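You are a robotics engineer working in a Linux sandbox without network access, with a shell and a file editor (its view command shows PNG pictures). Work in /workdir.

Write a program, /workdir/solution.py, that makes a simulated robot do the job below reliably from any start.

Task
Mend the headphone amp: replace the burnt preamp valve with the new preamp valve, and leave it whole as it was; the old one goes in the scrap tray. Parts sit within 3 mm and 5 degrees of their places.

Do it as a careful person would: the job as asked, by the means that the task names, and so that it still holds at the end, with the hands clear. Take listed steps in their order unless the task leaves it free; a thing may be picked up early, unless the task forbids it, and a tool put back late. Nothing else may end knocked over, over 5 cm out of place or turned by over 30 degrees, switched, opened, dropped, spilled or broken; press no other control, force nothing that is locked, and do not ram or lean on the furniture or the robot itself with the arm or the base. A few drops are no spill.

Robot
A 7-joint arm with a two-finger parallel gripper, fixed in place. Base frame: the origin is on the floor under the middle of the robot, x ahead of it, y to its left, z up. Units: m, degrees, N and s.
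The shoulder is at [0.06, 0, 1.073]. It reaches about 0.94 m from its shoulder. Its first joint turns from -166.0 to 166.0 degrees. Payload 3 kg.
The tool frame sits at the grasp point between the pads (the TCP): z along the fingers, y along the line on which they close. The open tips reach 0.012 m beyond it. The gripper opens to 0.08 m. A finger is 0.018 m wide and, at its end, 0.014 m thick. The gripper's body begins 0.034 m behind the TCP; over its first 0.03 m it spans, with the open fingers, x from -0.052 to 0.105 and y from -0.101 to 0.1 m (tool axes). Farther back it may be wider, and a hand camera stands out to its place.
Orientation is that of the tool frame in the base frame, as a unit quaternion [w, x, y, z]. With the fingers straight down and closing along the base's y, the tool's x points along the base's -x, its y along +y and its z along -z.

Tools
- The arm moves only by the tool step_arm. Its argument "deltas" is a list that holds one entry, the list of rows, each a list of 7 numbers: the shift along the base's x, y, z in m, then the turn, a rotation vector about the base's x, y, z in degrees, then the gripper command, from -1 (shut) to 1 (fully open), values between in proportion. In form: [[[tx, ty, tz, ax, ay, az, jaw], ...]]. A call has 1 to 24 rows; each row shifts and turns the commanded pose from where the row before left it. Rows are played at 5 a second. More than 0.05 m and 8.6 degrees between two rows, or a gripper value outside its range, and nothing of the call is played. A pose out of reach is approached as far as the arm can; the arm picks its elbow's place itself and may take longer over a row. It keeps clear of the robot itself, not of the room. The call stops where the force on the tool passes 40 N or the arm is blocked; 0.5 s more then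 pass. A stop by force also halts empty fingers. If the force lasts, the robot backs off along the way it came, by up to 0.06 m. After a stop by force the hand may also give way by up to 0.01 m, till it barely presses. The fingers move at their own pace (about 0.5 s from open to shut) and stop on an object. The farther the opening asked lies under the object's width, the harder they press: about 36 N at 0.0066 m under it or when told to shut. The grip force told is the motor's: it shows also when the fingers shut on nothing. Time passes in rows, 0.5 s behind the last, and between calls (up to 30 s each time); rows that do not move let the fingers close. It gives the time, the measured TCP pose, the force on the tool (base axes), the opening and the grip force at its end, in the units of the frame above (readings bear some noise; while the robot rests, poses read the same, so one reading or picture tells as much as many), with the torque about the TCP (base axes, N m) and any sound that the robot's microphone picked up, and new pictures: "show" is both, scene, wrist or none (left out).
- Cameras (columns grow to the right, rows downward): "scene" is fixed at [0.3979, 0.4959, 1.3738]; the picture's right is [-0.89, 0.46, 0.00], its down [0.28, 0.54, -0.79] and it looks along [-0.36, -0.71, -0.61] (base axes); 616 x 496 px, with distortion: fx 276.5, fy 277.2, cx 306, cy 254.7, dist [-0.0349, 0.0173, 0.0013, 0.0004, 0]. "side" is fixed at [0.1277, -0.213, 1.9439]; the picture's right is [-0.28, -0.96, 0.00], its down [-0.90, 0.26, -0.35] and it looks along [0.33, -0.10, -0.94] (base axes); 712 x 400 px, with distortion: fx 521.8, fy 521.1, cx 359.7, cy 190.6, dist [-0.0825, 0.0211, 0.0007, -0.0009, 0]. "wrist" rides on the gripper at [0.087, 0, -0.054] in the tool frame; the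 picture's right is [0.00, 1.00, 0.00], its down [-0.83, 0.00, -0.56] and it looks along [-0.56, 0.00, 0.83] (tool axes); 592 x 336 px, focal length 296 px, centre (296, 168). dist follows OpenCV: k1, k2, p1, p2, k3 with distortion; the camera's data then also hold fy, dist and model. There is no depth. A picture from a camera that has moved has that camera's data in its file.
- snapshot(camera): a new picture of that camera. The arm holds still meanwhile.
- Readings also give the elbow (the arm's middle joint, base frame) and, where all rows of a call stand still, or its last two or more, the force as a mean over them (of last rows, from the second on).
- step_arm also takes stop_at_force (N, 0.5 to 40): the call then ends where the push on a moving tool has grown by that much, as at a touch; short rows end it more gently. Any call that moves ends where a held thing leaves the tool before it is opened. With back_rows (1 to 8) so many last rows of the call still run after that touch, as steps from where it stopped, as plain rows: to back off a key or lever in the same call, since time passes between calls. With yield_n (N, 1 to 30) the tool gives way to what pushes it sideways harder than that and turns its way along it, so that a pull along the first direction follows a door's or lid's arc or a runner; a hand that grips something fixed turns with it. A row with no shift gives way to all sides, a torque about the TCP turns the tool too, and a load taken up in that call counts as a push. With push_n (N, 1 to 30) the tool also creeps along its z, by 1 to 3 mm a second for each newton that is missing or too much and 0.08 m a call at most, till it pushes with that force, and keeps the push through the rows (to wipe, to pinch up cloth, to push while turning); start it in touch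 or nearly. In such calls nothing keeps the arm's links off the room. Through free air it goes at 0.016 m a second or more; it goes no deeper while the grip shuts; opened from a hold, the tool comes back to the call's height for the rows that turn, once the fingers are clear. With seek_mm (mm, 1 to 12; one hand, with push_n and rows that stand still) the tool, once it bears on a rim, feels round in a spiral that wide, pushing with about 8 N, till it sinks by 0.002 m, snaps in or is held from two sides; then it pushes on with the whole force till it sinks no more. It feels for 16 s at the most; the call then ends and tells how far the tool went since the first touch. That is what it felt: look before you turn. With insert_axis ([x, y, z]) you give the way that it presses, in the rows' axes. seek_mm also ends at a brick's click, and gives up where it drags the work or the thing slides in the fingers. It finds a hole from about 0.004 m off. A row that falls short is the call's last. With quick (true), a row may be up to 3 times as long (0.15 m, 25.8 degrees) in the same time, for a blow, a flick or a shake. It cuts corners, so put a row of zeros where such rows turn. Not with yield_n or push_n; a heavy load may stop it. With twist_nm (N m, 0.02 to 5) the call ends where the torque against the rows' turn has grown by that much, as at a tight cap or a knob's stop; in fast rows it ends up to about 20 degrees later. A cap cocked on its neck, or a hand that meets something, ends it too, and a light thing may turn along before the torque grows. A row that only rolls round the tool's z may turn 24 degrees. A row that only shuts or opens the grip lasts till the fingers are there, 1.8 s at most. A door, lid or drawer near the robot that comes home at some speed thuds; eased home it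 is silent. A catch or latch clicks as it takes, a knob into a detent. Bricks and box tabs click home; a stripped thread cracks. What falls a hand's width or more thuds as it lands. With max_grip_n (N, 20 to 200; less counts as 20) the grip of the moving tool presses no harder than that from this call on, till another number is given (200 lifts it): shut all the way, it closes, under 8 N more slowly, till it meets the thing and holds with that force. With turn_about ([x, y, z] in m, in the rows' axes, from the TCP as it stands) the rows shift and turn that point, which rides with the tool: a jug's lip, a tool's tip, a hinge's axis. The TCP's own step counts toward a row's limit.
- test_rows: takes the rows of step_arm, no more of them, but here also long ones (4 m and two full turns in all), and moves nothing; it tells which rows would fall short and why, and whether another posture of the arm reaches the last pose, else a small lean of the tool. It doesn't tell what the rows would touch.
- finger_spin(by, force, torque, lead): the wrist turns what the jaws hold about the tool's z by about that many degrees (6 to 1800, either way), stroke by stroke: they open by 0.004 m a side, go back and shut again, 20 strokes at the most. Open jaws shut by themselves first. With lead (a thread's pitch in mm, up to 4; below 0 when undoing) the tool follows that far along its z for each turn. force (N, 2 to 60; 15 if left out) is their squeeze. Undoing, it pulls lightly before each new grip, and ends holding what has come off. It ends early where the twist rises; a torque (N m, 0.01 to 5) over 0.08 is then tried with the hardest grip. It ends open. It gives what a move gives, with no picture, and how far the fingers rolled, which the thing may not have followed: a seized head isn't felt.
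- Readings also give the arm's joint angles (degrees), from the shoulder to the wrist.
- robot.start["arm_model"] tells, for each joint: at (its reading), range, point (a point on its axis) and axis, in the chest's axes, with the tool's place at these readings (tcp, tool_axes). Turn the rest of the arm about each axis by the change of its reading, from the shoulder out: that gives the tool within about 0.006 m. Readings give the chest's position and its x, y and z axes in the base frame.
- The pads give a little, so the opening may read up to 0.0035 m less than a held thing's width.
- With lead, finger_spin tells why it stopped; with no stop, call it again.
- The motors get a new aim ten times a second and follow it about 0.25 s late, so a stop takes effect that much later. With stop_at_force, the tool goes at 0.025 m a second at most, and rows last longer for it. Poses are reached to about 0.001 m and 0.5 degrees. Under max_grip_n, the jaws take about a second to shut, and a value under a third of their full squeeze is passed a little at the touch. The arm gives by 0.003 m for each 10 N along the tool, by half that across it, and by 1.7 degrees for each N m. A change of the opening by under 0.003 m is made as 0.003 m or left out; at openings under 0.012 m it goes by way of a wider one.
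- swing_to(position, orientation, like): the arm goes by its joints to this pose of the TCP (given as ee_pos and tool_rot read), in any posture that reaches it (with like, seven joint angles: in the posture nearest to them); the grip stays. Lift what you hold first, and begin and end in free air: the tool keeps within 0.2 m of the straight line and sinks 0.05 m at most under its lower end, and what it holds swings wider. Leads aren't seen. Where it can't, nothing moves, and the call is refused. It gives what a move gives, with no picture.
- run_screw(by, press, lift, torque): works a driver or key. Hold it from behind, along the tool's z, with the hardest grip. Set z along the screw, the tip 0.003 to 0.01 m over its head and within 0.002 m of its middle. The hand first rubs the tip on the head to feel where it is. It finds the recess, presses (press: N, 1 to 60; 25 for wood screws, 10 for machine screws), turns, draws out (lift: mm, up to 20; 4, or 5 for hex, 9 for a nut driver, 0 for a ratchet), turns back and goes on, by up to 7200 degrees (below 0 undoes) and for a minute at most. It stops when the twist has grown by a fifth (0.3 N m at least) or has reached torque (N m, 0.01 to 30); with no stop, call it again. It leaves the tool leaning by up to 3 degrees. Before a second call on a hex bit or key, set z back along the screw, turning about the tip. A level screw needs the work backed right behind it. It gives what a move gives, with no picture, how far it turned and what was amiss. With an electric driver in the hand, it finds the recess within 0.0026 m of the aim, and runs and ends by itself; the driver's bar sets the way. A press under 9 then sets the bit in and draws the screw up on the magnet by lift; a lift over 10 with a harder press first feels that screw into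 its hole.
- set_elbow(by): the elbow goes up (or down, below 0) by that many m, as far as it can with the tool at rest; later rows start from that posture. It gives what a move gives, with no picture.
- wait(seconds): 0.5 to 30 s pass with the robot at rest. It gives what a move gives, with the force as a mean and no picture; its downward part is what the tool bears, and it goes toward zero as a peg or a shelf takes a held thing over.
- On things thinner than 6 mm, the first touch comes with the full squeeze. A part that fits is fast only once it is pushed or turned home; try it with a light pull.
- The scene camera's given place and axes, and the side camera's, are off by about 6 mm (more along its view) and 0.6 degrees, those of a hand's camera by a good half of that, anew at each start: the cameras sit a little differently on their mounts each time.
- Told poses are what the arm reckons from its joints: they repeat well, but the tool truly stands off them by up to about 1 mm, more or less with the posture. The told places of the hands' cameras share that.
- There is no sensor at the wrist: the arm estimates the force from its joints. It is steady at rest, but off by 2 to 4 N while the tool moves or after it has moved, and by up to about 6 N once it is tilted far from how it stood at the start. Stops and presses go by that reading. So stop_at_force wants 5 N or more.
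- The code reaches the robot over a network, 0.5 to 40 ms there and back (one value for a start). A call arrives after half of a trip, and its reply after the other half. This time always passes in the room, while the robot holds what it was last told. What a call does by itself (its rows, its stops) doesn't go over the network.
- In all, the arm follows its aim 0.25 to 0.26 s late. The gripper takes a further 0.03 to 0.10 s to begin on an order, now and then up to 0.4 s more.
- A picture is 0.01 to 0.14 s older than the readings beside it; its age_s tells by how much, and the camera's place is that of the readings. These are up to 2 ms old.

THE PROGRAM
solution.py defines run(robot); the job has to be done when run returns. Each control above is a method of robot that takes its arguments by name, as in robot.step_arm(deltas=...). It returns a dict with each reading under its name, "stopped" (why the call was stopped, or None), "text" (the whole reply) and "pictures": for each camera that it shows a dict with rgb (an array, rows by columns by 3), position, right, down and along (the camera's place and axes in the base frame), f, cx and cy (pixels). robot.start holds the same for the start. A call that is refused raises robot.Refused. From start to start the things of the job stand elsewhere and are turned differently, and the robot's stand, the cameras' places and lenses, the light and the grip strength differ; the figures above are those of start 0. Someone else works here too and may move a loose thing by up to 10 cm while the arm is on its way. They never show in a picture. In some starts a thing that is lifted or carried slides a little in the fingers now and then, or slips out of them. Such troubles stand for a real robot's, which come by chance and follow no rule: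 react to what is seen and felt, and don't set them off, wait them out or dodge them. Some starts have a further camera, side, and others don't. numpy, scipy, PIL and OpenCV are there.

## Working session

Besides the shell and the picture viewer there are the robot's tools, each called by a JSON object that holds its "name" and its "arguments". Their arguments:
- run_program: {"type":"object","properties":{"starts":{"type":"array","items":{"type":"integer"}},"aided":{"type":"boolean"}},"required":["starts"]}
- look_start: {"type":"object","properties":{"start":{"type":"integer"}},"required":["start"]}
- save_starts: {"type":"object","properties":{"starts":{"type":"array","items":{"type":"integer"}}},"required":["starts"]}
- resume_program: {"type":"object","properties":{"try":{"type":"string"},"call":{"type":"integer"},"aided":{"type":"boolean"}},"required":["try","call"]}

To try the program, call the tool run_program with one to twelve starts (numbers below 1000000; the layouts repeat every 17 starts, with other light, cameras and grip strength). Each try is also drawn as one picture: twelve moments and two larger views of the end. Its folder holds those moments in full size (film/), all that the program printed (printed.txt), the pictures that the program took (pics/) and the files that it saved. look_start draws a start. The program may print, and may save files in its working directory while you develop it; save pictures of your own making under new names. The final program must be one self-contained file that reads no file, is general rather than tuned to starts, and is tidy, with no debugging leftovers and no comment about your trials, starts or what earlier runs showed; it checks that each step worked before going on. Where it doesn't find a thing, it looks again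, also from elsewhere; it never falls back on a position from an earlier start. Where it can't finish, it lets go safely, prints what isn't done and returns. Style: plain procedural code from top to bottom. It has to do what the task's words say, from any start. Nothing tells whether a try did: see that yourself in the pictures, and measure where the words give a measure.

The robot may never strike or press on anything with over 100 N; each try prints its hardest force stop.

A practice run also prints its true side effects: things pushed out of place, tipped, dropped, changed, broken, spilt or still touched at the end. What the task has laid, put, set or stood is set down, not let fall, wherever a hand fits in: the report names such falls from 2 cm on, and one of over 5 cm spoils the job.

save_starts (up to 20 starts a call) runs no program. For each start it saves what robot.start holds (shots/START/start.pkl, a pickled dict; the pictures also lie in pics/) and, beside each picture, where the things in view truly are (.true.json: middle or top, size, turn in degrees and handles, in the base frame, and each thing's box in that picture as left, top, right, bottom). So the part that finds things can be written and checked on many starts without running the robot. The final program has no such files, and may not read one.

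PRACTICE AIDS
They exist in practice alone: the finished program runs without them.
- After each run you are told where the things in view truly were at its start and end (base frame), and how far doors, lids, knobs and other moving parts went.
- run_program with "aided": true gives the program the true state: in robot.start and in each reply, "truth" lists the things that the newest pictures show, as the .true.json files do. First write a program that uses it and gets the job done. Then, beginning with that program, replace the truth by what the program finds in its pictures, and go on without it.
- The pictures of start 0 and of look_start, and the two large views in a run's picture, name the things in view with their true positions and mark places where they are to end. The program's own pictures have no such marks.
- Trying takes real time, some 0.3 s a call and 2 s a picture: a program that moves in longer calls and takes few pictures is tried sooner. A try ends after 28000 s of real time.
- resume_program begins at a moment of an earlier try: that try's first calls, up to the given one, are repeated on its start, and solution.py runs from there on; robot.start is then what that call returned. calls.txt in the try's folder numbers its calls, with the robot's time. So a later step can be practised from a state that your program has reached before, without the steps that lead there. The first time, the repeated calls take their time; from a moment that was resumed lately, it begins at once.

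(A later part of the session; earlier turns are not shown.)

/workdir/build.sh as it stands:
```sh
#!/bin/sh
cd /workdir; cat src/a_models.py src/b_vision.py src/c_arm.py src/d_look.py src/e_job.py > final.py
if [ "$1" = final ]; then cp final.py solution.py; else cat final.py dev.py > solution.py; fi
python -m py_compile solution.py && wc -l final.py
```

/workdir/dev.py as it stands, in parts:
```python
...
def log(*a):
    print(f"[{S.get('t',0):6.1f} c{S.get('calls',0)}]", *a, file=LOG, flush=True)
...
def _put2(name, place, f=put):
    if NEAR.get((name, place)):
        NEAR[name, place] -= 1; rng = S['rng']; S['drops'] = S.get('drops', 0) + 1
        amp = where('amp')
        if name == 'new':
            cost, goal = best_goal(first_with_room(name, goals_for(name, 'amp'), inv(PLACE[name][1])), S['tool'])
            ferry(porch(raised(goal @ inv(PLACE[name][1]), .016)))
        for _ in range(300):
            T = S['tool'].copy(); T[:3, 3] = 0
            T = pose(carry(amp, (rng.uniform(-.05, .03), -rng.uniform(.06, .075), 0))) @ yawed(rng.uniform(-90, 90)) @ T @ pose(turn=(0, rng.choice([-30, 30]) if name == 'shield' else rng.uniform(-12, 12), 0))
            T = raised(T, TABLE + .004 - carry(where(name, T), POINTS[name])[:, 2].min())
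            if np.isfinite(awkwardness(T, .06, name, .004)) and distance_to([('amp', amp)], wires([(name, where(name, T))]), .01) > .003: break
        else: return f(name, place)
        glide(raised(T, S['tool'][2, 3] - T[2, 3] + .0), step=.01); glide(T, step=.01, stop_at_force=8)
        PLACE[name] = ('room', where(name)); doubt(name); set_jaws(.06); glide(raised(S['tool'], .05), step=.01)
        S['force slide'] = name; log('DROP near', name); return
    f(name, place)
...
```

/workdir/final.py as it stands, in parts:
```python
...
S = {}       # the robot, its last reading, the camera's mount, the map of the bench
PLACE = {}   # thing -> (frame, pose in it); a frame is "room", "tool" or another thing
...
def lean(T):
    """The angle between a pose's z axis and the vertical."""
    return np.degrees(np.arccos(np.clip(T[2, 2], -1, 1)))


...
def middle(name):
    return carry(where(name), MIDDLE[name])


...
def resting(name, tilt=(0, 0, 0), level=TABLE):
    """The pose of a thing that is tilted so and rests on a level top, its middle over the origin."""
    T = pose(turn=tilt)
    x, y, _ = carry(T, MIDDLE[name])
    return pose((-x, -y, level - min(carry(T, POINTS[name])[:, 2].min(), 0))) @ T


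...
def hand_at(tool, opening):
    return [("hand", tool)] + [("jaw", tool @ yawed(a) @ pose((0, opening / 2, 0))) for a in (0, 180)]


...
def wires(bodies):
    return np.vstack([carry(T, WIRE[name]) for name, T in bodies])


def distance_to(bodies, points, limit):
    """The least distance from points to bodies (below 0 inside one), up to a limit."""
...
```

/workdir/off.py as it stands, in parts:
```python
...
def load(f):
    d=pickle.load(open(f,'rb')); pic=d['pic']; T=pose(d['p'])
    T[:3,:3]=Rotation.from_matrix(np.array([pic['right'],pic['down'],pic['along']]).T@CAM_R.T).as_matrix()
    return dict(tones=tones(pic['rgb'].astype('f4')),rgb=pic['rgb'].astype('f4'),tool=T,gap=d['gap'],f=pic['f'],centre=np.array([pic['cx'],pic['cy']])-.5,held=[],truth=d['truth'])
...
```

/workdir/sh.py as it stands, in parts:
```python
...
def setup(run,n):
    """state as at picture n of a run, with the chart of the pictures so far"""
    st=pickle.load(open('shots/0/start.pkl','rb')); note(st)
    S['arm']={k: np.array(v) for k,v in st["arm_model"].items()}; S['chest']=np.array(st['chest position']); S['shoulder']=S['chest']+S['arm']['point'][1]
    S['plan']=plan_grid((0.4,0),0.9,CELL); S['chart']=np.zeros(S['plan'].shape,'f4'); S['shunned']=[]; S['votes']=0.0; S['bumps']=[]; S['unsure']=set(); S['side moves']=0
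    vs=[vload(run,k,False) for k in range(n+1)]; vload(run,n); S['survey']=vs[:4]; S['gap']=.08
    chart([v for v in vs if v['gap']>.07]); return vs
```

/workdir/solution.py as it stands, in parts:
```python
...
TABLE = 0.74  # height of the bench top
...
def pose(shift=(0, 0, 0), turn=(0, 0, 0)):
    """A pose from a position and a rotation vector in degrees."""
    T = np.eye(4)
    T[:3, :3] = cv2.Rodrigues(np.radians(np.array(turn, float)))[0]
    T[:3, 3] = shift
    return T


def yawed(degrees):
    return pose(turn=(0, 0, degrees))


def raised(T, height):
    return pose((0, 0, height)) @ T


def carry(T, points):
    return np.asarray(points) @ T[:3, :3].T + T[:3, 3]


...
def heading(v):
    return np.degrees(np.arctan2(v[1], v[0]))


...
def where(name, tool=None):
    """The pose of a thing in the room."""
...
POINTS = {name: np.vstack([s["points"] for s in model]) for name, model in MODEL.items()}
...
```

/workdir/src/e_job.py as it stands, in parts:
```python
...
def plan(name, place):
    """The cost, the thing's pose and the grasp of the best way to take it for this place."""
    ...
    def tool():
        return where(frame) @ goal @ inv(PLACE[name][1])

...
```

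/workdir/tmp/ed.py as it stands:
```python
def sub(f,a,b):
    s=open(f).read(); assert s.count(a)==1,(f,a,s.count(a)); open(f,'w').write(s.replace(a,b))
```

{"name": "run_program", "arguments": {"starts": [3,5,13,15], "aided": true}}

```text
start 3: the program ran to its end; ended at 804 s after 411 calls; force stops 0; side effects: none; picture: runs/022_start3/film.png
truly, at the start (base frame, m): headphone amp middle [0.47, -0.503, 0.786], turned -103.0 degrees; valve shield middle [0.45, -0.498, 0.823], turned -103.0 degrees; valve guard middle [0.45, -0.498, 0.845], turned -103.0 degrees; power valve middle [0.462, -0.447, 0.829], turned -103.0 degrees; power valve middle [0.439, -0.549, 0.829], turned -103.0 degrees; new preamp valve middle [0.5, -0.252, 0.758], turned -43.0 degrees; burnt preamp valve middle [0.45, -0.498, 0.821], turned -103.0 degrees; scrap tray inside top [0.553, -0.12, 0.744], turned -91.0 degrees; valve board middle [0.535, -0.239, 0.749], turned -92.0 degrees; scrap tray middle [0.553, -0.12, 0.752], turned -91.0 degrees
truly, at the end (base frame, m): headphone amp middle [0.47, -0.503, 0.786], turned -103.0 degrees; valve shield middle [0.451, -0.499, 0.823], turned -102.0 degrees; valve guard middle [0.45, -0.499, 0.845], turned -103.0 degrees; power valve middle [0.462, -0.447, 0.829], turned -103.0 degrees; power valve middle [0.439, -0.549, 0.829], turned -103.0 degrees; new preamp valve middle [0.45, -0.499, 0.821], turned 144.0 degrees; burnt preamp valve middle [0.549, -0.117, 0.754], turned 43.0 degrees; scrap tray inside top [0.553, -0.12, 0.744], turned -91.0 degrees; valve board middle [0.535, -0.239, 0.749], turned -94.0 degrees
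truly, parts that move: kitchen scale tare button slides from 0 (shut) to 2 (open) mm: -0 at the start, -0 to -0 on the way, -0 at the end; toaster browning dial turns from 0 (shut) to 250 (open) degrees: 100 at the start, 100 to 100 on the way, 100 at the end; toaster lever slides from 0 (shut) to 76 (open) mm: -0 at the start, -0 to -0 on the way, -0 at the end; toaster cancel button slides from 0 (shut) to 2 (open) mm: -0 at the start, -0 to -0 on the way, -0 at the end
The amp is mended.

start 5: the program ran to its end; ended at 844 s after 431 calls; force stops 0; side effects: none; picture: runs/022_start5/film.png
truly, at the start (base frame, m): headphone amp middle [0.494, -0.399, 0.786], turned -36.0 degrees; valve shield middle [0.482, -0.416, 0.823], turned -36.0 degrees; valve guard middle [0.482, -0.416, 0.845], turned -36.0 degrees; power valve middle [0.44, -0.386, 0.829], turned -36.0 degrees; power valve middle [0.524, -0.446, 0.829], turned -36.0 degrees; new preamp valve middle [0.551, -0.029, 0.759], turned -1.0 degrees; burnt preamp valve middle [0.482, -0.416, 0.821], turned -36.0 degrees; scrap tray inside top [0.549, 0.099, 0.744], turned -104.0 degrees; valve board middle [0.596, -0.04, 0.749], turned -84.0 degrees
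truly, at the end (base frame, m): headphone amp middle [0.494, -0.399, 0.786], turned -36.0 degrees; valve shield middle [0.482, -0.417, 0.823], turned -36.0 degrees; valve guard middle [0.483, -0.416, 0.845], turned -36.0 degrees; power valve middle [0.44, -0.386, 0.829], turned -36.0 degrees; power valve middle [0.524, -0.446, 0.829], turned -36.0 degrees; new preamp valve middle [0.483, -0.417, 0.821], turned -106.0 degrees; burnt preamp valve middle [0.548, 0.101, 0.754], turned 48.0 degrees; scrap tray inside top [0.549, 0.099, 0.744], turned -104.0 degrees; cress seedling middle [0.25, -0.77, 0.913], turned 80.0 degrees
truly, parts that move: kitchen scale tare button slides from 0 (shut) to 2 (open) mm: -0 at the start, -0 to -0 on the way, -0 at the end; heated propagator warmth selector turns from 0 (shut) to 150 (open) degrees: 0 at the start, 0 to 0 on the way, 0 at the end
Setback: the hand met something on the way to the new valve.
The amp is mended.

start 13: the program ran to its end; ended at 826 s after 423 calls; force stops 0; side effects: none; picture: runs/022_start13/film.png
truly, at the start (base frame, m): headphone amp middle [0.684, -0.434, 0.786], turned -94.0 degrees; valve shield middle [0.664, -0.432, 0.823], turned -94.0 degrees; valve guard middle [0.664, -0.432, 0.845], turned -94.0 degrees; power valve middle [0.667, -0.381, 0.829], turned -94.0 degrees; power valve middle [0.661, -0.484, 0.829], turned -94.0 degrees; new preamp valve middle [0.552, -0.22, 0.759], turned -178.0 degrees; scrap tray inside top [0.564, -0.057, 0.744], turned -102.0 degrees
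truly, at the end (base frame, m): headphone amp middle [0.684, -0.434, 0.786], turned -94.0 degrees; valve shield middle [0.664, -0.433, 0.823], turned -94.0 degrees; valve guard middle [0.664, -0.432, 0.845], turned -94.0 degrees; power valve middle [0.667, -0.381, 0.829], turned -94.0 degrees; power valve middle [0.661, -0.484, 0.829], turned -94.0 degrees; new preamp valve middle [0.664, -0.433, 0.821], turned -4.0 degrees; burnt preamp valve middle [0.569, -0.058, 0.754], turned -103.0 degrees; scrap tray inside top [0.564, -0.057, 0.744], turned -102.0 degrees; jacket middle [1.002, -0.417, 1.23], turned -85.0 degrees; valve board middle [0.595, -0.196, 0.749], turned -89.0 degrees; teal band t-shirt middle [0.863, -0.621, 0.772], its own corners (two of the hem, then the upper outer ends) [[0.784, -0.625, 0.741], [0.856, -0.617, 0.741], [0.912, -0.719, 0.741], [0.808, -0.544, 0.741]], the middle of its top edge [0.947, -0.643, 0.745], 21% lying open
truly, parts that move: kitchen scale tare button slides from 0 (shut) to 2 (open) mm: -0 at the start, -0 to -0 on the way, -0 at the end; toaster browning dial turns from 0 (shut) to 250 (open) degrees: 100 at the start, 100 to 100 on the way, 100 at the end; toaster cancel button slides from 0 (shut) to 2 (open) mm: -0 at the start, -0 to -0 on the way, -0 at the end
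Setback: the valve guard slipped out of the fingers.
The amp is mended.

start 15: the program ran to its end; ended at 796 s after 407 calls; force stops 0; side effects: none; picture: runs/022_start15/film.png
truly, at the start (base frame, m): headphone amp middle [0.539, -0.569, 0.786], turned -150.0 degrees; valve shield middle [0.529, -0.551, 0.823], turned -150.0 degrees; valve guard middle [0.529, -0.551, 0.845], turned -150.0 degrees; power valve middle [0.574, -0.526, 0.829], turned -150.0 degrees; power valve middle [0.484, -0.577, 0.829], turned -150.0 degrees; new preamp valve middle [0.638, -0.119, 0.755], turned -137.0 degrees; burnt preamp valve middle [0.529, -0.551, 0.821], turned -150.0 degrees; scrap tray inside top [0.599, 0.042, 0.744], turned -83.0 degrees; valve board middle [0.58, -0.09, 0.749], turned -90.0 degrees
truly, at the end (base frame, m): headphone amp middle [0.539, -0.569, 0.786], turned -150.0 degrees; valve shield middle [0.529, -0.552, 0.823], turned -150.0 degrees; valve guard middle [0.529, -0.552, 0.845], turned -151.0 degrees; power valve middle [0.574, -0.526, 0.829], turned -150.0 degrees; power valve middle [0.484, -0.577, 0.829], turned -150.0 degrees; new preamp valve middle [0.529, -0.552, 0.821], turned 2.0 degrees; burnt preamp valve middle [0.597, 0.04, 0.754], turned -178.0 degrees; scrap tray inside top [0.599, 0.042, 0.744], turned -83.0 degrees; teal band t-shirt middle [0.863, -0.521, 0.772], its own corners (two of the hem, then the upper outer ends) [[0.784, -0.525, 0.741], [0.856, -0.517, 0.741], [0.912, -0.619, 0.741], [0.808, -0.444, 0.741]], the middle of its top edge [0.947, -0.543, 0.745], 21% lying open; heated propagator lamp switch middle [0.53, -0.914, 0.885], turned to -0.0 degrees (shut 0.0, open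 48.0); heated propagator warmth selector middle [0.45, -0.921, 0.894], turned to 0.0 degrees (shut 0.0, open 150.0); cress seedling middle [0.25, -0.82, 0.913], turned 80.0 degrees
truly, parts that move: kitchen scale tare button slides from 0 (shut) to 2 (open) mm: -0 at the start, -0 to -0 on the way, -0 at the end; heated propagator lamp switch turns from 0 (shut) to 48 (open) degrees: -0 at the start, -0 to -0 on the way, -0 at the end; heated propagator warmth selector turns from 0 (shut) to 150 (open) degrees: 0 at the start, 0 to 0 on the way, 0 at the end
The amp is mended.
```

```bash
cd /workdir && for s in 3 5 13 15; do echo "== $s"; awk '/DROP/{p=1} p&&/DROP|natural|plan slide|slid,|found|TROUBLE|STOP|SOUND/{print} /plan slide/{q=1} q&&/shut/{print; q=0} /\] take/{p=0}' runs/022_start$s/log.txt | cut -c1-170; done
```

```text
== 3
[ 283.1 c150] DROP near old
[ 305.0 c162]   found old room [ 358.9 -497.3  750.8] lean 89.3 yaw -119.0
[ 305.0 c162]   natural plan 2.742664610534322 amp frame [ 19.2 -89.2  10.8] -100
[ 486.7 c242] DROP near new
[ 508.2 c254]   found new room [ 363.1 -487.5  750.7] lean 89.7 yaw -110.5
[ 508.2 c254]   natural plan 8.211511328464038 amp frame [  8.7 -87.3  10.6] -94
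[ 508.2 c254]   plan slide new tilt 40 open 0.067 skew 0.48 [-70.7  70.7   0. ] 5s
[ 534.1 c260]   shut tcp [ 363.6 -487.7  756.3] F [-2.4, -3.3, 0.5] gap 0.0197 gf 28.4 J [-67  38   3 117  72  39  40]
[ 542.5 c264]   slid, expect [ 292.2 -416.2  751. ]
[ 562.8 c276]   found new room [ 292.2 -419.9  750.5] lean 90.7 yaw -74.5
== 5
[ 286.4 c151] DROP near old
[ 305.9 c163]   found old room [ 427.7 -470.2  767.8] lean 0.6 yaw -127.4
[ 411.6 c213] DROP near new
[ 431.8 c225]   found new room [ 413.6 -485.4  750.5] lean 91.0 yaw 119.8
[ 431.8 c225]   natural plan 8.430332508463923 amp frame [-14.8 -96.2  10.4] -99
[ 431.8 c225]   plan slide new tilt 20 open 0.068 skew 0.51 [-30. -52.   0.] 5s
[ 463.3 c231]   shut tcp [ 413.4 -485.7  757.2] F [0.8, -0.9, 0.3] gap 0.0201 gf 28.4 J [-57  44   0 101  18  50  33]
[ 470.0 c235]   slid, expect [ 383.3 -537.5  750.5]
[ 490.5 c247]   found new room [ 384.1 -536.2  750.5] lean 90.1 yaw -12.2
== 13
[ 431.2 c221] DROP near old
[ 452.8 c233]   found old room [ 584.3 -438.9  750.7] lean 89.6 yaw 105.3
[ 452.8 c233]   natural plan 2.0547231391745333 amp frame [ 11.1 -78.2  10.6] -74
[ 452.8 c233]   plan slide old tilt 10 open 0.074 skew 0.59 [-96.6 -25.9   0. ] 4s
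[ 483.6 c239]   shut tcp [ 570.4 -442.   755.6] F [0.4, 0.0, -0.4] gap 0.0197 gf 28.1 J [-42  46   1 103   6  22 -23]
[ 492.1 c243]   slid, expect [ 488.1 -464.9  751.5]
[ 513.7 c255]   found old room [ 494.7 -473.2  750.7] lean 89.8 yaw 80.0
[ 623.5 c302] DROP near new
[ 644.8 c314]   found shield room [ 545.7 -325.1  773.1] lean 0.1 yaw -59.8
[ 664.2 c326]   found new room [ 595.7 -410.4  767.8] lean 0.4 yaw -17.7
== 15
[ 287.1 c147] DROP near old
[ 307.6 c159]   found old room [ 491.2 -500.2  767.8] lean 0.8 yaw -64.6
[ 406.9 c207] DROP near new
[ 427.7 c219]   found new room [ 467.  -480.8  751. ] lean 89.7 yaw 17.0
[ 427.7 c219]   natural plan 9.522470382449573 amp frame [ 17.6 -92.3  10.7] -106
[ 427.7 c219]   plan slide new tilt 0 open 0.047 skew 0.20 [-96.6 -25.9  -0.3] 4s
[ 457.2 c225]   shut tcp [ 466.8 -480.5  754.6] F [0.2, 0.4, -1.5] gap 0.0201 gf 28.8 J [-48  43  -2 106   2  31  13]
[ 465.3 c229]   slid, expect [ 370.7 -506.4  750.7]
[ 486.5 c241]   found new room [ 369.2 -503.7  750.7] lean 91.0 yaw -149.5
```

```bash
cd /workdir && grep -B9 -A9 "TROUBLE" runs/022_start5/log.txt | cut -c1-220 | head -30; python - <<'EOF'
import sys; sys.path.insert(0, 'tmp')
from ed import sub
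sub('dev.py', '''            T = pose(carry(amp, (rng.uniform(-.05, .03), -rng.uniform(.06, .075), 0))) @ yawed(rng.uniform(-90, 90)) @ T @ pose(turn=(0, rng.choice([-30, 30]) if name == 'shield' else rng.uniform(-12, 12), 0))
            T = raised(T, TABLE + .004 - carry(where(name, T), POINTS[name])[:, 2].min())
''', '''            az = heading(amp[:3, 0]) + rng.choice([0, 180]) + rng.uniform(-25, 25)
            T = yawed(az) @ pose(turn=(0, 32 if name == 'shield' else 14, 0)) @ yawed(-az + rng.uniform(-90, 90)) @ T
            T[:3, 3] += carry(amp, (rng.uniform(-.04, .02), -.056 - _ * .0001, 0)) - where(name, T)[:3, 3]
            T = raised(T, TABLE + .004 - carry(where(name, T), POINTS[name])[:, 2].min())
''')
EOF
./build.sh && echo "NEAR.update({('old','tray'):1,('new','amp'):1,('shield','aside'):1}); SEED=2" >> solution.py
```

```text
[ 490.5 c247]   agree new [40, 41, 42] 0.23 col 0.42 moved [-3.   1.2  3.3] [-15.6  -3.   12.6] err [-4.9 -0.2  4.2] lean 80.6/90
[ 490.5 c247]   agree new [40, 41, 42] 0.15 col 0.23 moved [ 6.2 -4.1  1.4] [ 2.9 -2.3 -0. ] err [104.  117.8  72.5] lean 3.7/90
[ 490.5 c247]   agree new [40, 41, 42] 0.00 col 0.00 moved [0. 0. 0.] [0. 0. 0.] err [211.4 497.6  30. ] lean 0.0/90
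[ 490.5 c247]   recognise new [40, 41, 42] [(np.float64(0.56), 384, -536, 751), (np.float64(0.36), 385, -539, 752), (np.float64(0.32), 383, -538, 753), (np.float64(0.26), 379, -536, 752)]
[ 490.5 c247]   found new room [ 384.1 -536.2  750.5] lean 90.1 yaw -12.2
[ 490.5 c247]   plan new board 8.1 0.9s [-7.  0. 42.] tilt 40 hand 50 [-69.  73.   0.  49.  26. 101.  29.]
[ 490.5 c247] take new
[ 507.4 c251]    STOP stopped in row 12: touch z 0.814 F [-0.1, 6.2, 8.6] gap 0.0799
[ 508.4 c252]    STOP stopped in row 2: touch z 0.8136 F [0.9, -0.2, 1.5] gap 0.0799
[ 508.4 c252] TROUBLE the hand met something on the way to the new valve | tcp [ 381.6 -550.7  813.6] F [0.9, -0.2, 1.5] gap 0.0799 gf 0.1 J [-67  65  -2  56  28 102  29]
[ 508.4 c252] locate new
[ 529.4 c264]   agree new [43, 44, 45] 0.57 col 0.47 moved [-0.1  0.1 -0.3] [-0.6 -3.2  0. ] err [-0.5 -0.2  0.2] lean 90.3/90
[ 529.4 c264]   found new room [ 384.  -536.   750.5] lean 90.3 yaw -8.9
[ 529.4 c264]   plan new board 13.1 0.9s [-7.  0. 42.] tilt 40 hand 50 [-69.  73.   0.  49.  26. 101.  29.]
[ 529.4 c264]   plan new lying 9.1 6.8s [-6.  0. 21.] tilt 90 hand 0 [ -58.   41.    0.  109.    0.   30. -135.]
[ 529.4 c264] take new
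[ 547.4 c269]   agree new [46] 0.57 col 0.47 moved [ 0.1 -0.5  0. ] [ 0.  -0.   0.2] err [-0.3 -0.7  0.5] lean 90.3/90
[ 553.9 c274]   shut tcp [ 385.8 -530.6  756.4] F [-1.0, -0.4, -0.7] gap 0.0204 gf 29.1 J [ -58   42   -1  108    2   30 -138]
[ 555.2 c275]   lifted tcp [ 385.4 -530.2  776.5] F [-0.3, 0.6, -1.6] gap 0.0204 gf 29.0 J [ -58   39   -1  109    2   32 -138]
1549 final.py
```

{"name": "run_program", "arguments": {"starts": [3,6,11,15], "aided": true}}

```text
start 3: the program ran to its end; ended at 1079 s after 543 calls; force stops 0; side effects: none; picture: runs/023_start3/film.png
truly, at the start (base frame, m): headphone amp middle [0.47, -0.503, 0.786], turned -103.0 degrees; valve shield middle [0.45, -0.498, 0.823], turned -103.0 degrees; valve guard middle [0.45, -0.498, 0.845], turned -103.0 degrees; power valve middle [0.462, -0.447, 0.829], turned -103.0 degrees; power valve middle [0.439, -0.549, 0.829], turned -103.0 degrees; new preamp valve middle [0.5, -0.252, 0.758], turned -43.0 degrees; burnt preamp valve middle [0.45, -0.498, 0.821], turned -103.0 degrees; scrap tray inside top [0.553, -0.12, 0.744], turned -91.0 degrees; valve board middle [0.535, -0.239, 0.749], turned -92.0 degrees; scrap tray middle [0.553, -0.12, 0.752], turned -91.0 degrees
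truly, at the end (base frame, m): headphone amp middle [0.47, -0.503, 0.786], turned -103.0 degrees; valve shield middle [0.45, -0.498, 0.823], turned -160.0 degrees; valve guard middle [0.45, -0.498, 0.845], turned -103.0 degrees; power valve middle [0.462, -0.447, 0.829], turned -103.0 degrees; power valve middle [0.439, -0.549, 0.829], turned -103.0 degrees; new preamp valve middle [0.451, -0.498, 0.821], turned 130.0 degrees; burnt preamp valve middle [0.557, -0.12, 0.754], turned -136.0 degrees; scrap tray inside top [0.553, -0.12, 0.744], turned -91.0 degrees; valve board middle [0.535, -0.236, 0.749], turned -94.0 degrees
truly, parts that move: kitchen scale tare button slides from 0 (shut) to 2 (open) mm: -0 at the start, -0 to -0 on the way, -0 at the end; toaster browning dial turns from 0 (shut) to 250 (open) degrees: 100 at the start, 100 to 100 on the way, 100 at the end; toaster lever slides from 0 (shut) to 76 (open) mm: -0 at the start, -0 to -0 on the way, -0 at the end; toaster cancel button slides from 0 (shut) to 2 (open) mm: -0 at the start, -0 to -0 on the way, -0 at the end
Setback: the valve guard is not where it was.
The amp is mended.

start 6: the program ran to its end; ended at 1261 s after 632 calls; force stops 0; side effects: none; picture: runs/023_start6/film.png
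truly, at the start (base frame, m): headphone amp middle [0.582, -0.383, 0.786], turned -119.0 degrees; valve shield middle [0.564, -0.373, 0.823], turned -119.0 degrees; valve guard middle [0.564, -0.373, 0.845], turned -119.0 degrees; power valve middle [0.589, -0.328, 0.829], turned -119.0 degrees; power valve middle [0.538, -0.419, 0.829], turned -119.0 degrees; new preamp valve middle [0.625, -0.117, 0.756], turned 72.0 degrees; burnt preamp valve middle [0.564, -0.373, 0.821], turned -119.0 degrees; scrap tray inside top [0.619, -0.004, 0.744], turned -82.0 degrees
truly, at the end (base frame, m): headphone amp middle [0.582, -0.383, 0.786], turned -119.0 degrees; valve shield middle [0.564, -0.373, 0.823], turned -14.0 degrees; valve guard middle [0.564, -0.373, 0.845], turned -120.0 degrees; power valve middle [0.589, -0.328, 0.829], turned -119.0 degrees; power valve middle [0.538, -0.419, 0.829], turned -119.0 degrees; new preamp valve middle [0.564, -0.374, 0.821], turned 134.0 degrees; burnt preamp valve middle [0.618, -0.005, 0.754], turned -66.0 degrees; scrap tray inside top [0.62, -0.004, 0.744], turned -82.0 degrees; valve board middle [0.624, -0.143, 0.749], turned -88.0 degrees; jacket middle [1.002, -0.367, 1.23], turned -85.0 degrees
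truly, parts that move: kitchen scale tare button slides from 0 (shut) to 2 (open) mm: -0 at the start, -0 to -0 on the way, -0 at the end; toaster browning dial turns from 0 (shut) to 250 (open) degrees: 100 at the start, 100 to 100 on the way, 100 at the end
Setback: the hand has no room to take the new valve.
The amp is mended.

start 11: the program ran to its end; ended at 1629 s after 779 calls; force stops 3, the hardest at 40 N; side effects: none; picture: runs/023_start11/film.png
truly, at the start (base frame, m): headphone amp middle [0.654, -0.457, 0.786], turned -38.0 degrees; valve shield middle [0.642, -0.473, 0.823], turned -38.0 degrees; valve guard middle [0.642, -0.473, 0.845], turned -38.0 degrees; power valve middle [0.601, -0.441, 0.829], turned -38.0 degrees; power valve middle [0.682, -0.505, 0.829], turned -38.0 degrees; new preamp valve middle [0.527, -0.243, 0.756], turned -101.0 degrees; scrap tray inside top [0.564, -0.11, 0.744], turned -91.0 degrees
truly, at the end (base frame, m): headphone amp middle [0.654, -0.457, 0.786], turned -38.0 degrees; valve shield middle [0.715, -0.161, 0.773], turned -176.0 degrees; valve guard middle [0.41, -0.13, 0.795], turned -15.0 degrees; power valve middle [0.601, -0.441, 0.829], turned -38.0 degrees; power valve middle [0.682, -0.505, 0.829], turned -38.0 degrees; new preamp valve middle [0.642, -0.474, 0.821], turned -128.0 degrees; burnt preamp valve middle [0.563, -0.109, 0.754], turned 72.0 degrees; scrap tray inside top [0.564, -0.11, 0.744], turned -91.0 degrees; valve board middle [0.598, -0.256, 0.749], turned -99.0 degrees; scrap tray middle [0.564, -0.11, 0.752], turned -91.0 degrees; amplifier leaflet middle [0.924, -0.1, 0.873], turned -84.0 degrees
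truly, parts that move: kitchen scale tare button slides from 0 (shut) to 2 (open) mm: -0 at the start, -0 to -0 on the way, -0 at the end; toaster browning dial turns from 0 (shut) to 250 (open) degrees: 100 at the start, 100 to 100 on the way, 100 at the end; toaster cancel button slides from 0 (shut) to 2 (open) mm: -0 at the start, -0 to -0 on the way, -0 at the end; toaster lever slides from 0 (shut) to 76 (open) mm: -0 at the start, -0 to -0 on the way, -0 at the end
Setback: the new valve slipped out of the fingers.
Setback: the burnt valve slipped out of the fingers.
Setback: the hand met something on the way to the burnt valve.
Setback: the hand met something on the way to the burnt valve.
Setback: the hand met something on the way to the burnt valve.
Setback: the valve board is not where it was.
CRASH ^^^
  File "solution.py", line 1696, in __init__
    if S['nt'] > 4 + S.get('drops', 0) or S['t'] > 1000 + 200 * S.get('drops', 0): raise RuntimeError('too many')
                                                                                   ^^^^^^^^^^^^^^^^^^^^^^^^^^^^^^
RuntimeError: too many

start 15: the program ran to its end; ended at 1168 s after 576 calls; force stops 0; side effects: none; picture: runs/023_start15/film.png
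truly, at the start (base frame, m): headphone amp middle [0.539, -0.569, 0.786], turned -150.0 degrees; valve shield middle [0.529, -0.551, 0.823], turned -150.0 degrees; valve guard middle [0.529, -0.551, 0.845], turned -150.0 degrees; power valve middle [0.574, -0.526, 0.829], turned -150.0 degrees; power valve middle [0.484, -0.577, 0.829], turned -150.0 degrees; new preamp valve middle [0.638, -0.119, 0.755], turned -137.0 degrees; burnt preamp valve middle [0.529, -0.551, 0.821], turned -150.0 degrees; scrap tray inside top [0.599, 0.042, 0.744], turned -83.0 degrees; valve board middle [0.58, -0.09, 0.749], turned -90.0 degrees
truly, at the end (base frame, m): headphone amp middle [0.539, -0.569, 0.786], turned -150.0 degrees; valve shield middle [0.529, -0.551, 0.823], turned 86.0 degrees; valve guard middle [0.529, -0.551, 0.845], turned -150.0 degrees; power valve middle [0.574, -0.526, 0.829], turned -150.0 degrees; power valve middle [0.484, -0.577, 0.829], turned -150.0 degrees; new preamp valve middle [0.529, -0.551, 0.821], turned -30.0 degrees; burnt preamp valve middle [0.599, 0.039, 0.754], turned -173.0 degrees; scrap tray inside top [0.599, 0.042, 0.744], turned -83.0 degrees; teal band t-shirt middle [0.863, -0.521, 0.772], its own corners (two of the hem, then the upper outer ends) [[0.784, -0.525, 0.741], [0.856, -0.517, 0.741], [0.912, -0.619, 0.741], [0.808, -0.444, 0.741]], the middle of its top edge [0.947, -0.543, 0.745], 21% lying open; heated propagator lamp switch middle [0.53, -0.914, 0.885], turned to -0.0 degrees (shut 0.0, open 48.0); heated propagator warmth selector middle [0.45, -0.921, 0.894], turned to 0.0 degrees (shut 0.0, open 150.0); cress seedling middle [0.25, -0.82, 0.913], turned 80.0 degrees
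truly, parts that move: kitchen scale tare button slides from 0 (shut) to 2 (open) mm: -0 at the start, -0 to -0 on the way, -0 at the end; heated propagator lamp switch turns from 0 (shut) to 48 (open) degrees: -0 at the start, -0 to -0 on the way, -0 at the end; heated propagator warmth selector turns from 0 (shut) to 150 (open) degrees: 0 at the start, 0 to 0 on the way, 0 at the end
Setback: the hand has no room to take the burnt valve.
The amp is mended.
```

```bash
cd /workdir && for s in 3 6 15; do echo "== $s"; awk '/DROP/{p=1} p&&/DROP|natural|plan slide|slid,|found (old|new|shield)|TROUBLE|STOP|SOUND/{print} /plan slide/{q=1} q&&/shut/{print; q=0} /\] take/{p=0}' runs/023_start$s/log.txt | cut -c1-150 | sed 's/\(natural plan [0-9]*\.[0-9]\)[0-9]*/\1/'; done
```

```text
== 3
[ 249.8 c131] DROP near shield
[ 271.1 c143]   found shield room [ 375.8 -519.1  755.6] lean 90.1 yaw 150.8
[ 271.1 c143]   natural plan 2.2 amp frame [ 36.6 -68.   15.5] -16
[ 271.1 c143]   plan slide shield tilt 10 open 0.080 skew 1.00 [-86.6 -50.    0. ] 4s
[ 304.1 c149]   shut tcp [ 375.5 -519.8  755.6] F [-1.4, -2.0, 0.7] gap 0.0664 gf 27.6 J [-62  39   3 117  14  16 -48]
[ 312.1 c153]   slid, expect [ 289.6 -569.6  755.5]
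[ 334.4 c165]   found shield room [ 289.7 -569.5  755.6] lean 90.0 yaw 151.6
[ 423.9 c213] DROP near old
[ 445.7 c225]   found old room [ 387.4 -465.   750.8] lean 89.3 yaw 9.0
[ 445.7 c225]   natural plan 3.5 amp frame [-18.5 -68.7  10.7] -163
[ 701.6 c343] DROP near new
[ 723.4 c355]   found new room [ 368.3 -488.2  751.2] lean 92.9 yaw -57.4
[ 723.4 c355]   natural plan inf amp frame [  8.4 -82.1  11.1] -133
[ 723.4 c355]   plan slide new tilt 30 open 0.052 skew 0.27 [-70.7  70.7   0. ] 5s
[ 752.5 c361]   shut tcp [ 368.4 -488.4  762.7] F [0.8, -4.4, 3.2] gap 0.0192 gf 28.3 J [ -61   38    9  114  121    2 -136]
[ 761.2 c365]   slid, expect [ 297.  -416.9  752.7]
[ 782.9 c377]   found new room [ 296.1 -415.3  750.7] lean 89.5 yaw -136.0
== 6
[ 327.4 c161] DROP near shield
[ 348.9 c173]   found shield room [ 488.7 -344.2  755.7] lean 90.2 yaw 123.0
[ 348.9 c173]   natural plan 3.6 amp frame [ 11.4 -79.3  15.8] -25
[ 573.7 c284] DROP near old
[ 595.8 c296]   found shield room [ 435.4 -275.   773.1] lean 0.2 yaw 105.0
[ 615.5 c308]   found old room [ 495.7 -351.3  750.7] lean 89.5 yaw 140.4
[ 615.5 c308]   natural plan 2.2 amp frame [ 14.2 -70.   10.8] -15
[ 615.5 c308]   plan slide old tilt 20 open 0.080 skew 0.94 [-30. -52.   0.] 4s
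[ 649.6 c314]   shut tcp [ 495.7 -350.9  758.1] F [0.1, -0.3, 0.4] gap 0.0068 gf 32.3 J [-48  36  14 130  36  -6 -51]
[ 656.6 c318]   slid, expect [ 466.1 -403.6  751.7]
[ 679.1 c330]   found shield room [ 435.3 -274.8  773.1] lean 0.2 yaw 105.0
[ 698.8 c342]   found old room [ 438.7 -390.2  750.5] lean 90.3 yaw 59.8
[ 797.4 c390] DROP near new
[ 817.0 c402]   found shield room [ 435.3 -274.9  773.1] lean 0.2 yaw 105.0
[ 836.8 c414]   found new room [ 503.3 -316.1  750.7] lean 89.6 yaw 172.5
[ 836.8 c414]   natural plan 2.3 amp frame [-20.2 -80.6  10.8] -156
[ 836.8 c414] TROUBLE the hand has no room to take the new valve | tcp [ 521.8 -367.   920.3] F [-0.8, 2.9, 0.2] gap 0.0799 gf 0.1 J [ -38   17   -1  
[ 870.1 c426]   found shield room [ 435.3 -275.   773.1] lean 0.2 yaw 105.0
[ 889.7 c438]   found new room [ 503.3 -316.1  750.7] lean 89.8 yaw 173.4
== 15
[ 253.4 c128] DROP near shield
[ 298.8 c152]   found shield room [ 462.5 -418.6  756.2] lean 91.0 yaw -140.2
[ 298.8 c152]   natural plan 9.2 amp frame [  -9.3 -148.8   16.1] 163
[ 298.8 c152]   plan slide shield tilt 30 open 0.047 skew 0.05 [-86.6 -50.    0. ] 4s
[ 324.8 c158]   shut tcp [ 462.4 -418.6  761.5] F [-0.3, 1.1, -1.3] gap 0.0301 gf 29.4 J [ -56   36    8  119   63   25 -125]
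[ 332.9 c162]   slid, expect [ 376.2 -468.2  757.1]
[ 353.5 c174]   found shield room [ 376.4 -468.7  755.6] lean 90.0 yaw 106.2
[ 448.5 c222] DROP near old
[ 469.4 c234]   found old room [ 499.4 -481.8  751.1] lean 88.5 yaw -112.1
[ 469.4 c234]   natural plan 1.4 amp frame [-10.  -75.4  10.9] -33
[ 469.4 c234] TROUBLE the hand has no room to take the burnt valve | tcp [ 528.4 -521.7  919.3] F [0.6, 1.0, -1.6] gap 0.0797 gf 0.1 J [ -48   34    1
[ 501.6 c246]   found old room [ 499.3 -481.7  751.1] lean 88.4 yaw 91.6
[ 639.6 c312]   shut tcp [ 499.5 -481.5  760.5] F [0.9, 0.4, 0.9] gap 0.0201 gf 30.0 J [-58  46  13 118  16 -13 -28]
[ 784.4 c377] DROP near new
[ 804.9 c389]   found new room [ 484.6 -483.1  751. ] lean 88.9 yaw 153.8
[ 804.9 c389]   natural plan inf amp frame [  3.6 -81.6  10.8] -144
[ 804.9 c389]   plan slide new tilt 40 open 0.068 skew 0.50 [-86.6  50.    0. ] 5s
[ 833.3 c395]   shut tcp [ 484.6 -483.1  758.5] F [0.1, -0.8, -0.2] gap 0.0208 gf 30.1 J [-40  43 -11 108 -99  17 -46]
[ 841.8 c399]   slid, expect [ 399.1 -432.9  752.6]
[ 864.9 c411]   found new room [ 399.  -421.4  750.7] lean 90.6 yaw -165.4
```

```bash
cd /workdir && grep -E "DROP|natural|plan |slid,|found |TROUBLE|STOP|SOUND|\] put" runs/023_start11/log.txt | cut -c1-175 | awk 'NR>22' | head -90
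```

```text
[ 399.7 c196] DROP near shield
[ 420.2 c208]   found shield room [ 560.8 -488.6  755.9] lean 89.8 yaw 62.0
[ 420.2 c208]   plan shield aside inf 2.4s
[ 420.2 c208]   plan shield lying 12.3 2.5s [-6.  0. 33.] tilt 90 hand 45 [-55.  68.   0.  60.  40.  80.  47.]
[ 420.2 c208]   natural plan 12.273345059093904 amp frame [-53.2 -62.3  15.7] -170
[ 420.2 c208]   plan slide shield tilt 20 open 0.080 skew 0.97 [-70.7 -70.7  -0.2] 3s
[ 460.5 c218]   slid, expect [ 489.9 -559.5  756.2]
[ 481.8 c230]   found shield room [ 490.4 -558.8  755.6] lean 89.9 yaw 62.0
[ 481.8 c230]   plan shield aside 7.7 2.8s [-1.9  0.  57. ] tilt 40 hand 50 [-53.  47.   0. 101. 127.  24.  34.]
[ 505.1 c241] put shield aside
[ 528.3 c248]    STOP stopped in row 3: touch z 0.8128 F [0.5, -0.1, 0.8] gap 0.03
[ 529.5 c249]    STOP stopped in row 3: touch z 0.8128 F [0.9, -0.1, 0.4] gap 0.03
[ 538.6 c255]    STOP stopped in row 7: touch z 0.8159 F [-0.2, 0.1, 0.6] gap 0.0298
[ 561.6 c269]   found shield room [ 715.8 -161.7  773.2] lean 0.3 yaw 60.4
[ 561.6 c269]   plan old tray 2.1 0.5s [ 0.  0. 46.] tilt 0 hand 0 [-39.  53.   0.  73.   0.  55.  29.]
[ 592.3 c285] DROP near old
[ 612.3 c297]   found old room [ 549.1 -515.1  751. ] lean 89.3 yaw 80.3
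[ 612.3 c297]   plan old tray 14.1 1.4s [-6. -4. 30.] tilt 90 hand 15 [ -49.   58.    0.   74.   15.   57. -131.]
[ 612.3 c297]   plan old lying 15.7 2.2s [-6. -4. 30.] tilt 90 hand 15 [ -49.   58.    0.   74.   15.   57. -131.]
[ 612.3 c297]   natural plan 14.072611960162028 amp frame [-46.2 -90.3  10.8] -158
[ 612.3 c297]   plan slide old tilt 30 open 0.062 skew 0.42 [-42.4 -42.4  -0.2] 5s
[ 647.9 c305]   slid, expect [ 549.1 -515.1  751. ]
[ 691.8 c329]   found old room [ 468.7 -506.3  750.6] lean 90.1 yaw 104.5
[ 691.8 c329]   plan old tray 7.2 14.0s [-7.  0. 42.] tilt 40 hand 50 [-61.  47.   0. 101.  74.  52.  41.]
[ 730.8 c340] put old tray
[ 733.8 c341]    STOP stopped in row 11: the held thing left the tool z 0.8373 F [1.2, -0.9, -0.1] gap 0.0
[ 733.8 c341] TROUBLE the burnt valve slipped out of the fingers | tcp [ 488.7 -391.2  837.3] F [1.2, -0.9, -0.1] gap 0.0 gf 2.0 J [-49  29   0 116  47  48  44]
[ 773.0 c365]   found old room [ 519.2 -388.3  750.7] lean 89.9 yaw -53.9
[ 773.0 c365]   plan old tray inf 1.1s
[ 773.0 c365]   plan old lying inf 2.0s
[ 773.0 c365]   plan guard aside 2.4 1.4s [  0.   0. 107.] tilt 0 hand 0 [-37.   6.   0. 152.   0.  22.  -7.]
[ 795.4 c376] put guard aside
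[ 809.3 c382]    STOP stopped in row 8: touch z 0.8473 F [-0.4, -0.9, -2.0] gap 0.0119
[ 833.3 c396]   found old room [ 519.1 -388.3  750.6] lean 90.1 yaw -57.5
[ 833.3 c396]   plan old tray 9.8 3.1s [-9.6  0.  14. ] tilt 135 hand 45 [-51.  42.   0. 109.  67.  50.  39.]
[ 850.7 c400]    STOP stopped in row 12: touch z 0.8068 F [-0.5, -0.9, 2.0] gap 0.08
[ 851.8 c401]    STOP stopped in row 2: touch z 0.8067 F [0.3, -1.8, 1.7] gap 0.08
[ 851.8 c401] TROUBLE the hand met something on the way to the burnt valve | tcp [ 507.7 -396.3  806.7] F [0.3, -1.8, 1.7] gap 0.08 gf 0.0 J [-52  36   1 112  64  51  43]
[ 872.7 c413]   found old room [ 519.  -388.3  750.9] lean 89.6 yaw 124.1
[ 872.7 c413]   plan old tray 10.8 2.8s [-9.1  0.  14. ] tilt 115 hand 25 [ -45.   39.    0.  113.   49.   34. -123.]
[ 886.3 c417]    STOP stopped in row 12: touch z 0.8068 F [-1.7, 1.7, 2.7] gap 0.0798
[ 887.5 c418]    STOP stopped in row 2: touch z 0.8065 F [-1.8, 1.0, 2.4] gap 0.0799
[ 887.5 c418] TROUBLE the hand met something on the way to the burnt valve | tcp [ 506.9 -396.8  806.5] F [-1.8, 1.0, 2.4] gap 0.0799 gf 0.0 J [ -49   32    4  116   43   35 -
[ 908.5 c430]   found old room [ 519.1 -388.2  750.7] lean 89.8 yaw 124.9
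[ 908.5 c430]   plan old tray 13.9 3.6s [-6. -4. 30.] tilt 90 hand 15 [-43.  38.   0. 121. -25.   6.  36.]
[ 908.5 c430]   plan old lying 14.9 2.5s [-6. -4. 30.] tilt 90 hand 30 [ -46.   41.    0.  111. -113.    4.  -60.]
[ 908.5 c430]   plan guard aside 3.3 2.6s [  0.   0. 107.] tilt 0 hand 0 [-23.  48.   0.  79.  -0.  53.  -8.]
[ 935.2 c441] put guard aside
[ 949.5 c446]    STOP stopped in row 8: touch z 0.848 F [0.3, -0.6, -3.4] gap 0.0118
[ 973.4 c460]   found old room [ 518.8 -388.2  751.1] lean 89.7 yaw 119.1
[ 973.4 c460]   plan old tray 14.7 3.2s [-9.6  0.  14. ] tilt 135 hand 45 [-51.  42.   0. 109.  67.  50.  38.]
[ 990.9 c464]    STOP stopped in row 12: touch z 0.8074 F [-0.9, 0.2, 1.3] gap 0.0799
[ 991.9 c465]    STOP stopped in row 2: touch z 0.8071 F [-0.3, 0.4, 0.4] gap 0.0799
[ 991.9 c465] TROUBLE the hand met something on the way to the burnt valve | tcp [ 507.4 -396.7  807.1] F [-0.3, 0.4, 0.4] gap 0.0799 gf 0.1 J [-53  36   2 112  63  51  42]
[1012.6 c477]   found old room [ 519.  -388.3  750.9] lean 90.0 yaw 125.7
[1012.6 c477]   plan old tray 16.2 2.3s [-9.1  0.  14. ] tilt 115 hand 25 [ -44.   39.    0.  113.   49.   34. -123.]
[1012.6 c477]   plan old lying 14.5 2.4s [-6. -4. 30.] tilt 90 hand 30 [ -46.   41.    0.  111. -113.    4.  -61.]
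[1036.4 c488] put old lying
[1053.4 c495]    STOP stopped in row 8: touch z 0.7568 F [-0.2, -1.7, 1.2] gap 0.0592
[1077.5 c509]   found old room [ 465.  -309.9  750.7] lean 89.7 yaw -37.8
[1077.5 c509]   plan old tray 6.9 8.6s [-7.  0. 42.] tilt 40 hand 50 [-52.  40.   0. 115.  53.  62.  26.]
[1110.4 c520] put old tray
[1121.2 c526]    STOP stopped in row 7: touch z 0.7838 F [1.1, -1.9, 1.1] gap 0.0193
[1144.8 c540]   found old tray [ 560.8 -108.5  754.7] lean 89.4 yaw 55.2
[1144.8 c540]   plan new amp 2.7 0.4s [ 0.  0. 46.] tilt 0 hand 0 [-25.  32.   0. 120.   0.  29.  29.]
[1185.9 c557] DROP near new
[1206.0 c569]   found new room [ 588.8 -519.2  751. ] lean 88.7 yaw -100.6
[1206.0 c569]   plan new board inf 0.0s
[1206.0 c569]   plan new lying inf 1.6s
[1206.0 c569]   natural plan inf amp frame [-12.6 -68.7  10.9] -146
[1206.0 c569]   plan slide new tilt 20 open 0.080 skew 0.70 [-86.6 -50.    0. ] 5s
[1243.4 c579]   slid, expect [ 501.  -569.7  750.9]
[1264.7 c591]   found new room [ 485.2 -582.   751. ] lean 89.7 yaw 141.8
[1264.7 c591]   plan new board 9.2 0.3s [-7.  0. 42.] tilt 40 hand 50 [-66.  76.   0.  46.  45.  85.  51.]
[1287.6 c602] put new board
[1305.4 c608]    STOP stopped in row 5: touch z 0.8004 F [0.0, -0.7, -1.0] gap 0.0194
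[1306.7 c609]    STOP stopped in row 3: touch z 0.8004 F [-0.3, -0.3, -0.9] gap 0.0194
[1322.5 c610]    STOP stopped in row 5: it sank and bears again, or is held from two sides z 0.7913 F [1.6, 0.1, 0.8] gap 0.0192
[1323.8 c611]    STOP stopped in row 4: touch z 0.7913 F [1.8, 0.1, 1.1] gap 0.0192
[1407.4 c660]   found new room [ 550.1 -224.3  757.3] lean 110.5 yaw -34.1
[1407.4 c660]   plan new board inf 0.0s
[1407.4 c660]   plan new lying 11.0 4.6s [-9.1  0.  10.5] tilt 115 hand 15 [-27.  33.   0. 120.  25.  34. -25.]
[1432.9 c671] put new lying
[1445.5 c677]    STOP stopped in row 8: touch z 0.7604 F [0.8, 0.1, 2.0] gap 0.0198
[1470.0 c691]   found new room [ 465.3 -308.7  751.1] lean 91.2 yaw 143.5
[1470.0 c691]   plan new board 9.8 0.3s [-7.  0. 42.] tilt 40 hand 51 [-52.  40.   0. 115.  55.  63.  26.]
[1490.1 c702] put new board
[1500.8 c705] TROUBLE the valve board is not where it was | tcp [ 585.7 -249.3  868.3] F [2.6, -0.3, 0.1] gap 0.0193 gf 25.7 J [ -52   51   34   80  -13   95 -157]
[1511.3 c712]   found board room [ 598.2 -255.6  749. ] lean 0.0 yaw 80.9
[1511.3 c712] put new board
```

```bash
cd /workdir && cat > tmp/d6.py <<'EOF'
exec(open('sh.py').read())
import glob,re
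run='runs/023_start11'
txt=open(run+'/log.txt').read()
n=int(re.findall(r'agree old \[[0-9, ]*?(\d+)\]',txt.split('[ 833.3 c396]   found')[0])[-1])
setup(run,n); PLACE['old']=('room',pose((.5191,-.3883,0))@yawed(heading(where('old')[:3,2]))@resting('old',(0,90,0))); S['jaw']=1
print(middle('old'))
c,T,g=plan('old','tray'); tool=T@g; tool=raised(tool,.8067-tool[2,3]); print(c,tool[:3,3],180-lean(tool))
for o in (.029,.08): print(o, distance_to([('amp',where('amp'))],wires(hand_at(tool,o)[1:]),.05))
for run in sorted(glob.glob('runs/02[1-3]_start*')):
    s=[];last=None
    for f in sorted(glob.glob(run+'/v*.pkl')):
        d=pickle.load(open(f,'rb'))
        for t in d.get('truth') or []:
            if t['name']=='valve shield':
                k=[x for x in t if 'turn' in x or 'yaw' in x][0]
                P=d['PLACE']['shield']; PLACE.clear(); PLACE.update(d['PLACE']); mine=heading(where('shield',d['tool'])[:3,0])
                o=(P[0][:2],round((t[k]-mine+180)%360-180))
                if o!=last: s.append((d['n'],*o))
                last=o
    if '023' not in run: print(run,s)
EOF
OMP_NUM_THREADS=1 python tmp/d6.py
```

```text
[ 0.52 -0.39  0.75]
9.805922374091217 [ 0.51 -0.4   0.81] 45.0
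0.029 0.013705203134192358
0.08 0.00027062366636235874
runs/021_start26 [(0, 'am', -11), (4, 'am', -1), (7, 'am', 0), (37, 'to', 9), (38, 'ro', 10), (50, 'to', 9), (51, 'to', 10), (52, 'ro', 10), (55, 'am', 10)]
runs/021_start27 [(0, 'am', -17), (4, 'am', 0), (31, 'to', -7), (32, 'ro', -7), (44, 'ro', -12), (47, 'ro', 78), (48, 'ro', 115), (51, 'ro', 169), (54, 'ro', -180), (55, 'ro', -179)]
runs/021_start28 [(0, 'am', -38), (4, 'am', 0), (31, 'to', 0), (32, 'ro', 0), (44, 'to', 0), (46, 'ro', 0), (49, 'am', 0)]
runs/022_start13 [(0, 'am', -94), (4, 'am', -25), (7, 'am', 3), (10, 'am', -132), (13, 'am', -163), (17, 'am', -1), (46, 'to', 0), (47, 'ro', 0), (73, 'to', 0), (75, 'ro', 0), (78, 'am', 0), (80, 'am', -1)]
runs/022_start15 [(0, 'am', -150), (4, 'am', 0), (26, 'to', 0), (27, 'ro', 0), (60, 'to', 0), (62, 'ro', 0), (65, 'am', 0)]
runs/022_start3 [(0, 'am', -103), (4, 'am', 0), (26, 'to', 0), (27, 'ro', 0), (60, 'to', 1), (62, 'ro', 1), (65, 'am', 1)]
runs/022_start5 [(0, 'am', -36), (4, 'am', 0), (26, 'to', 0), (27, 'ro', 0), (63, 'to', 0), (65, 'ro', 0), (68, 'am', 0)]
```

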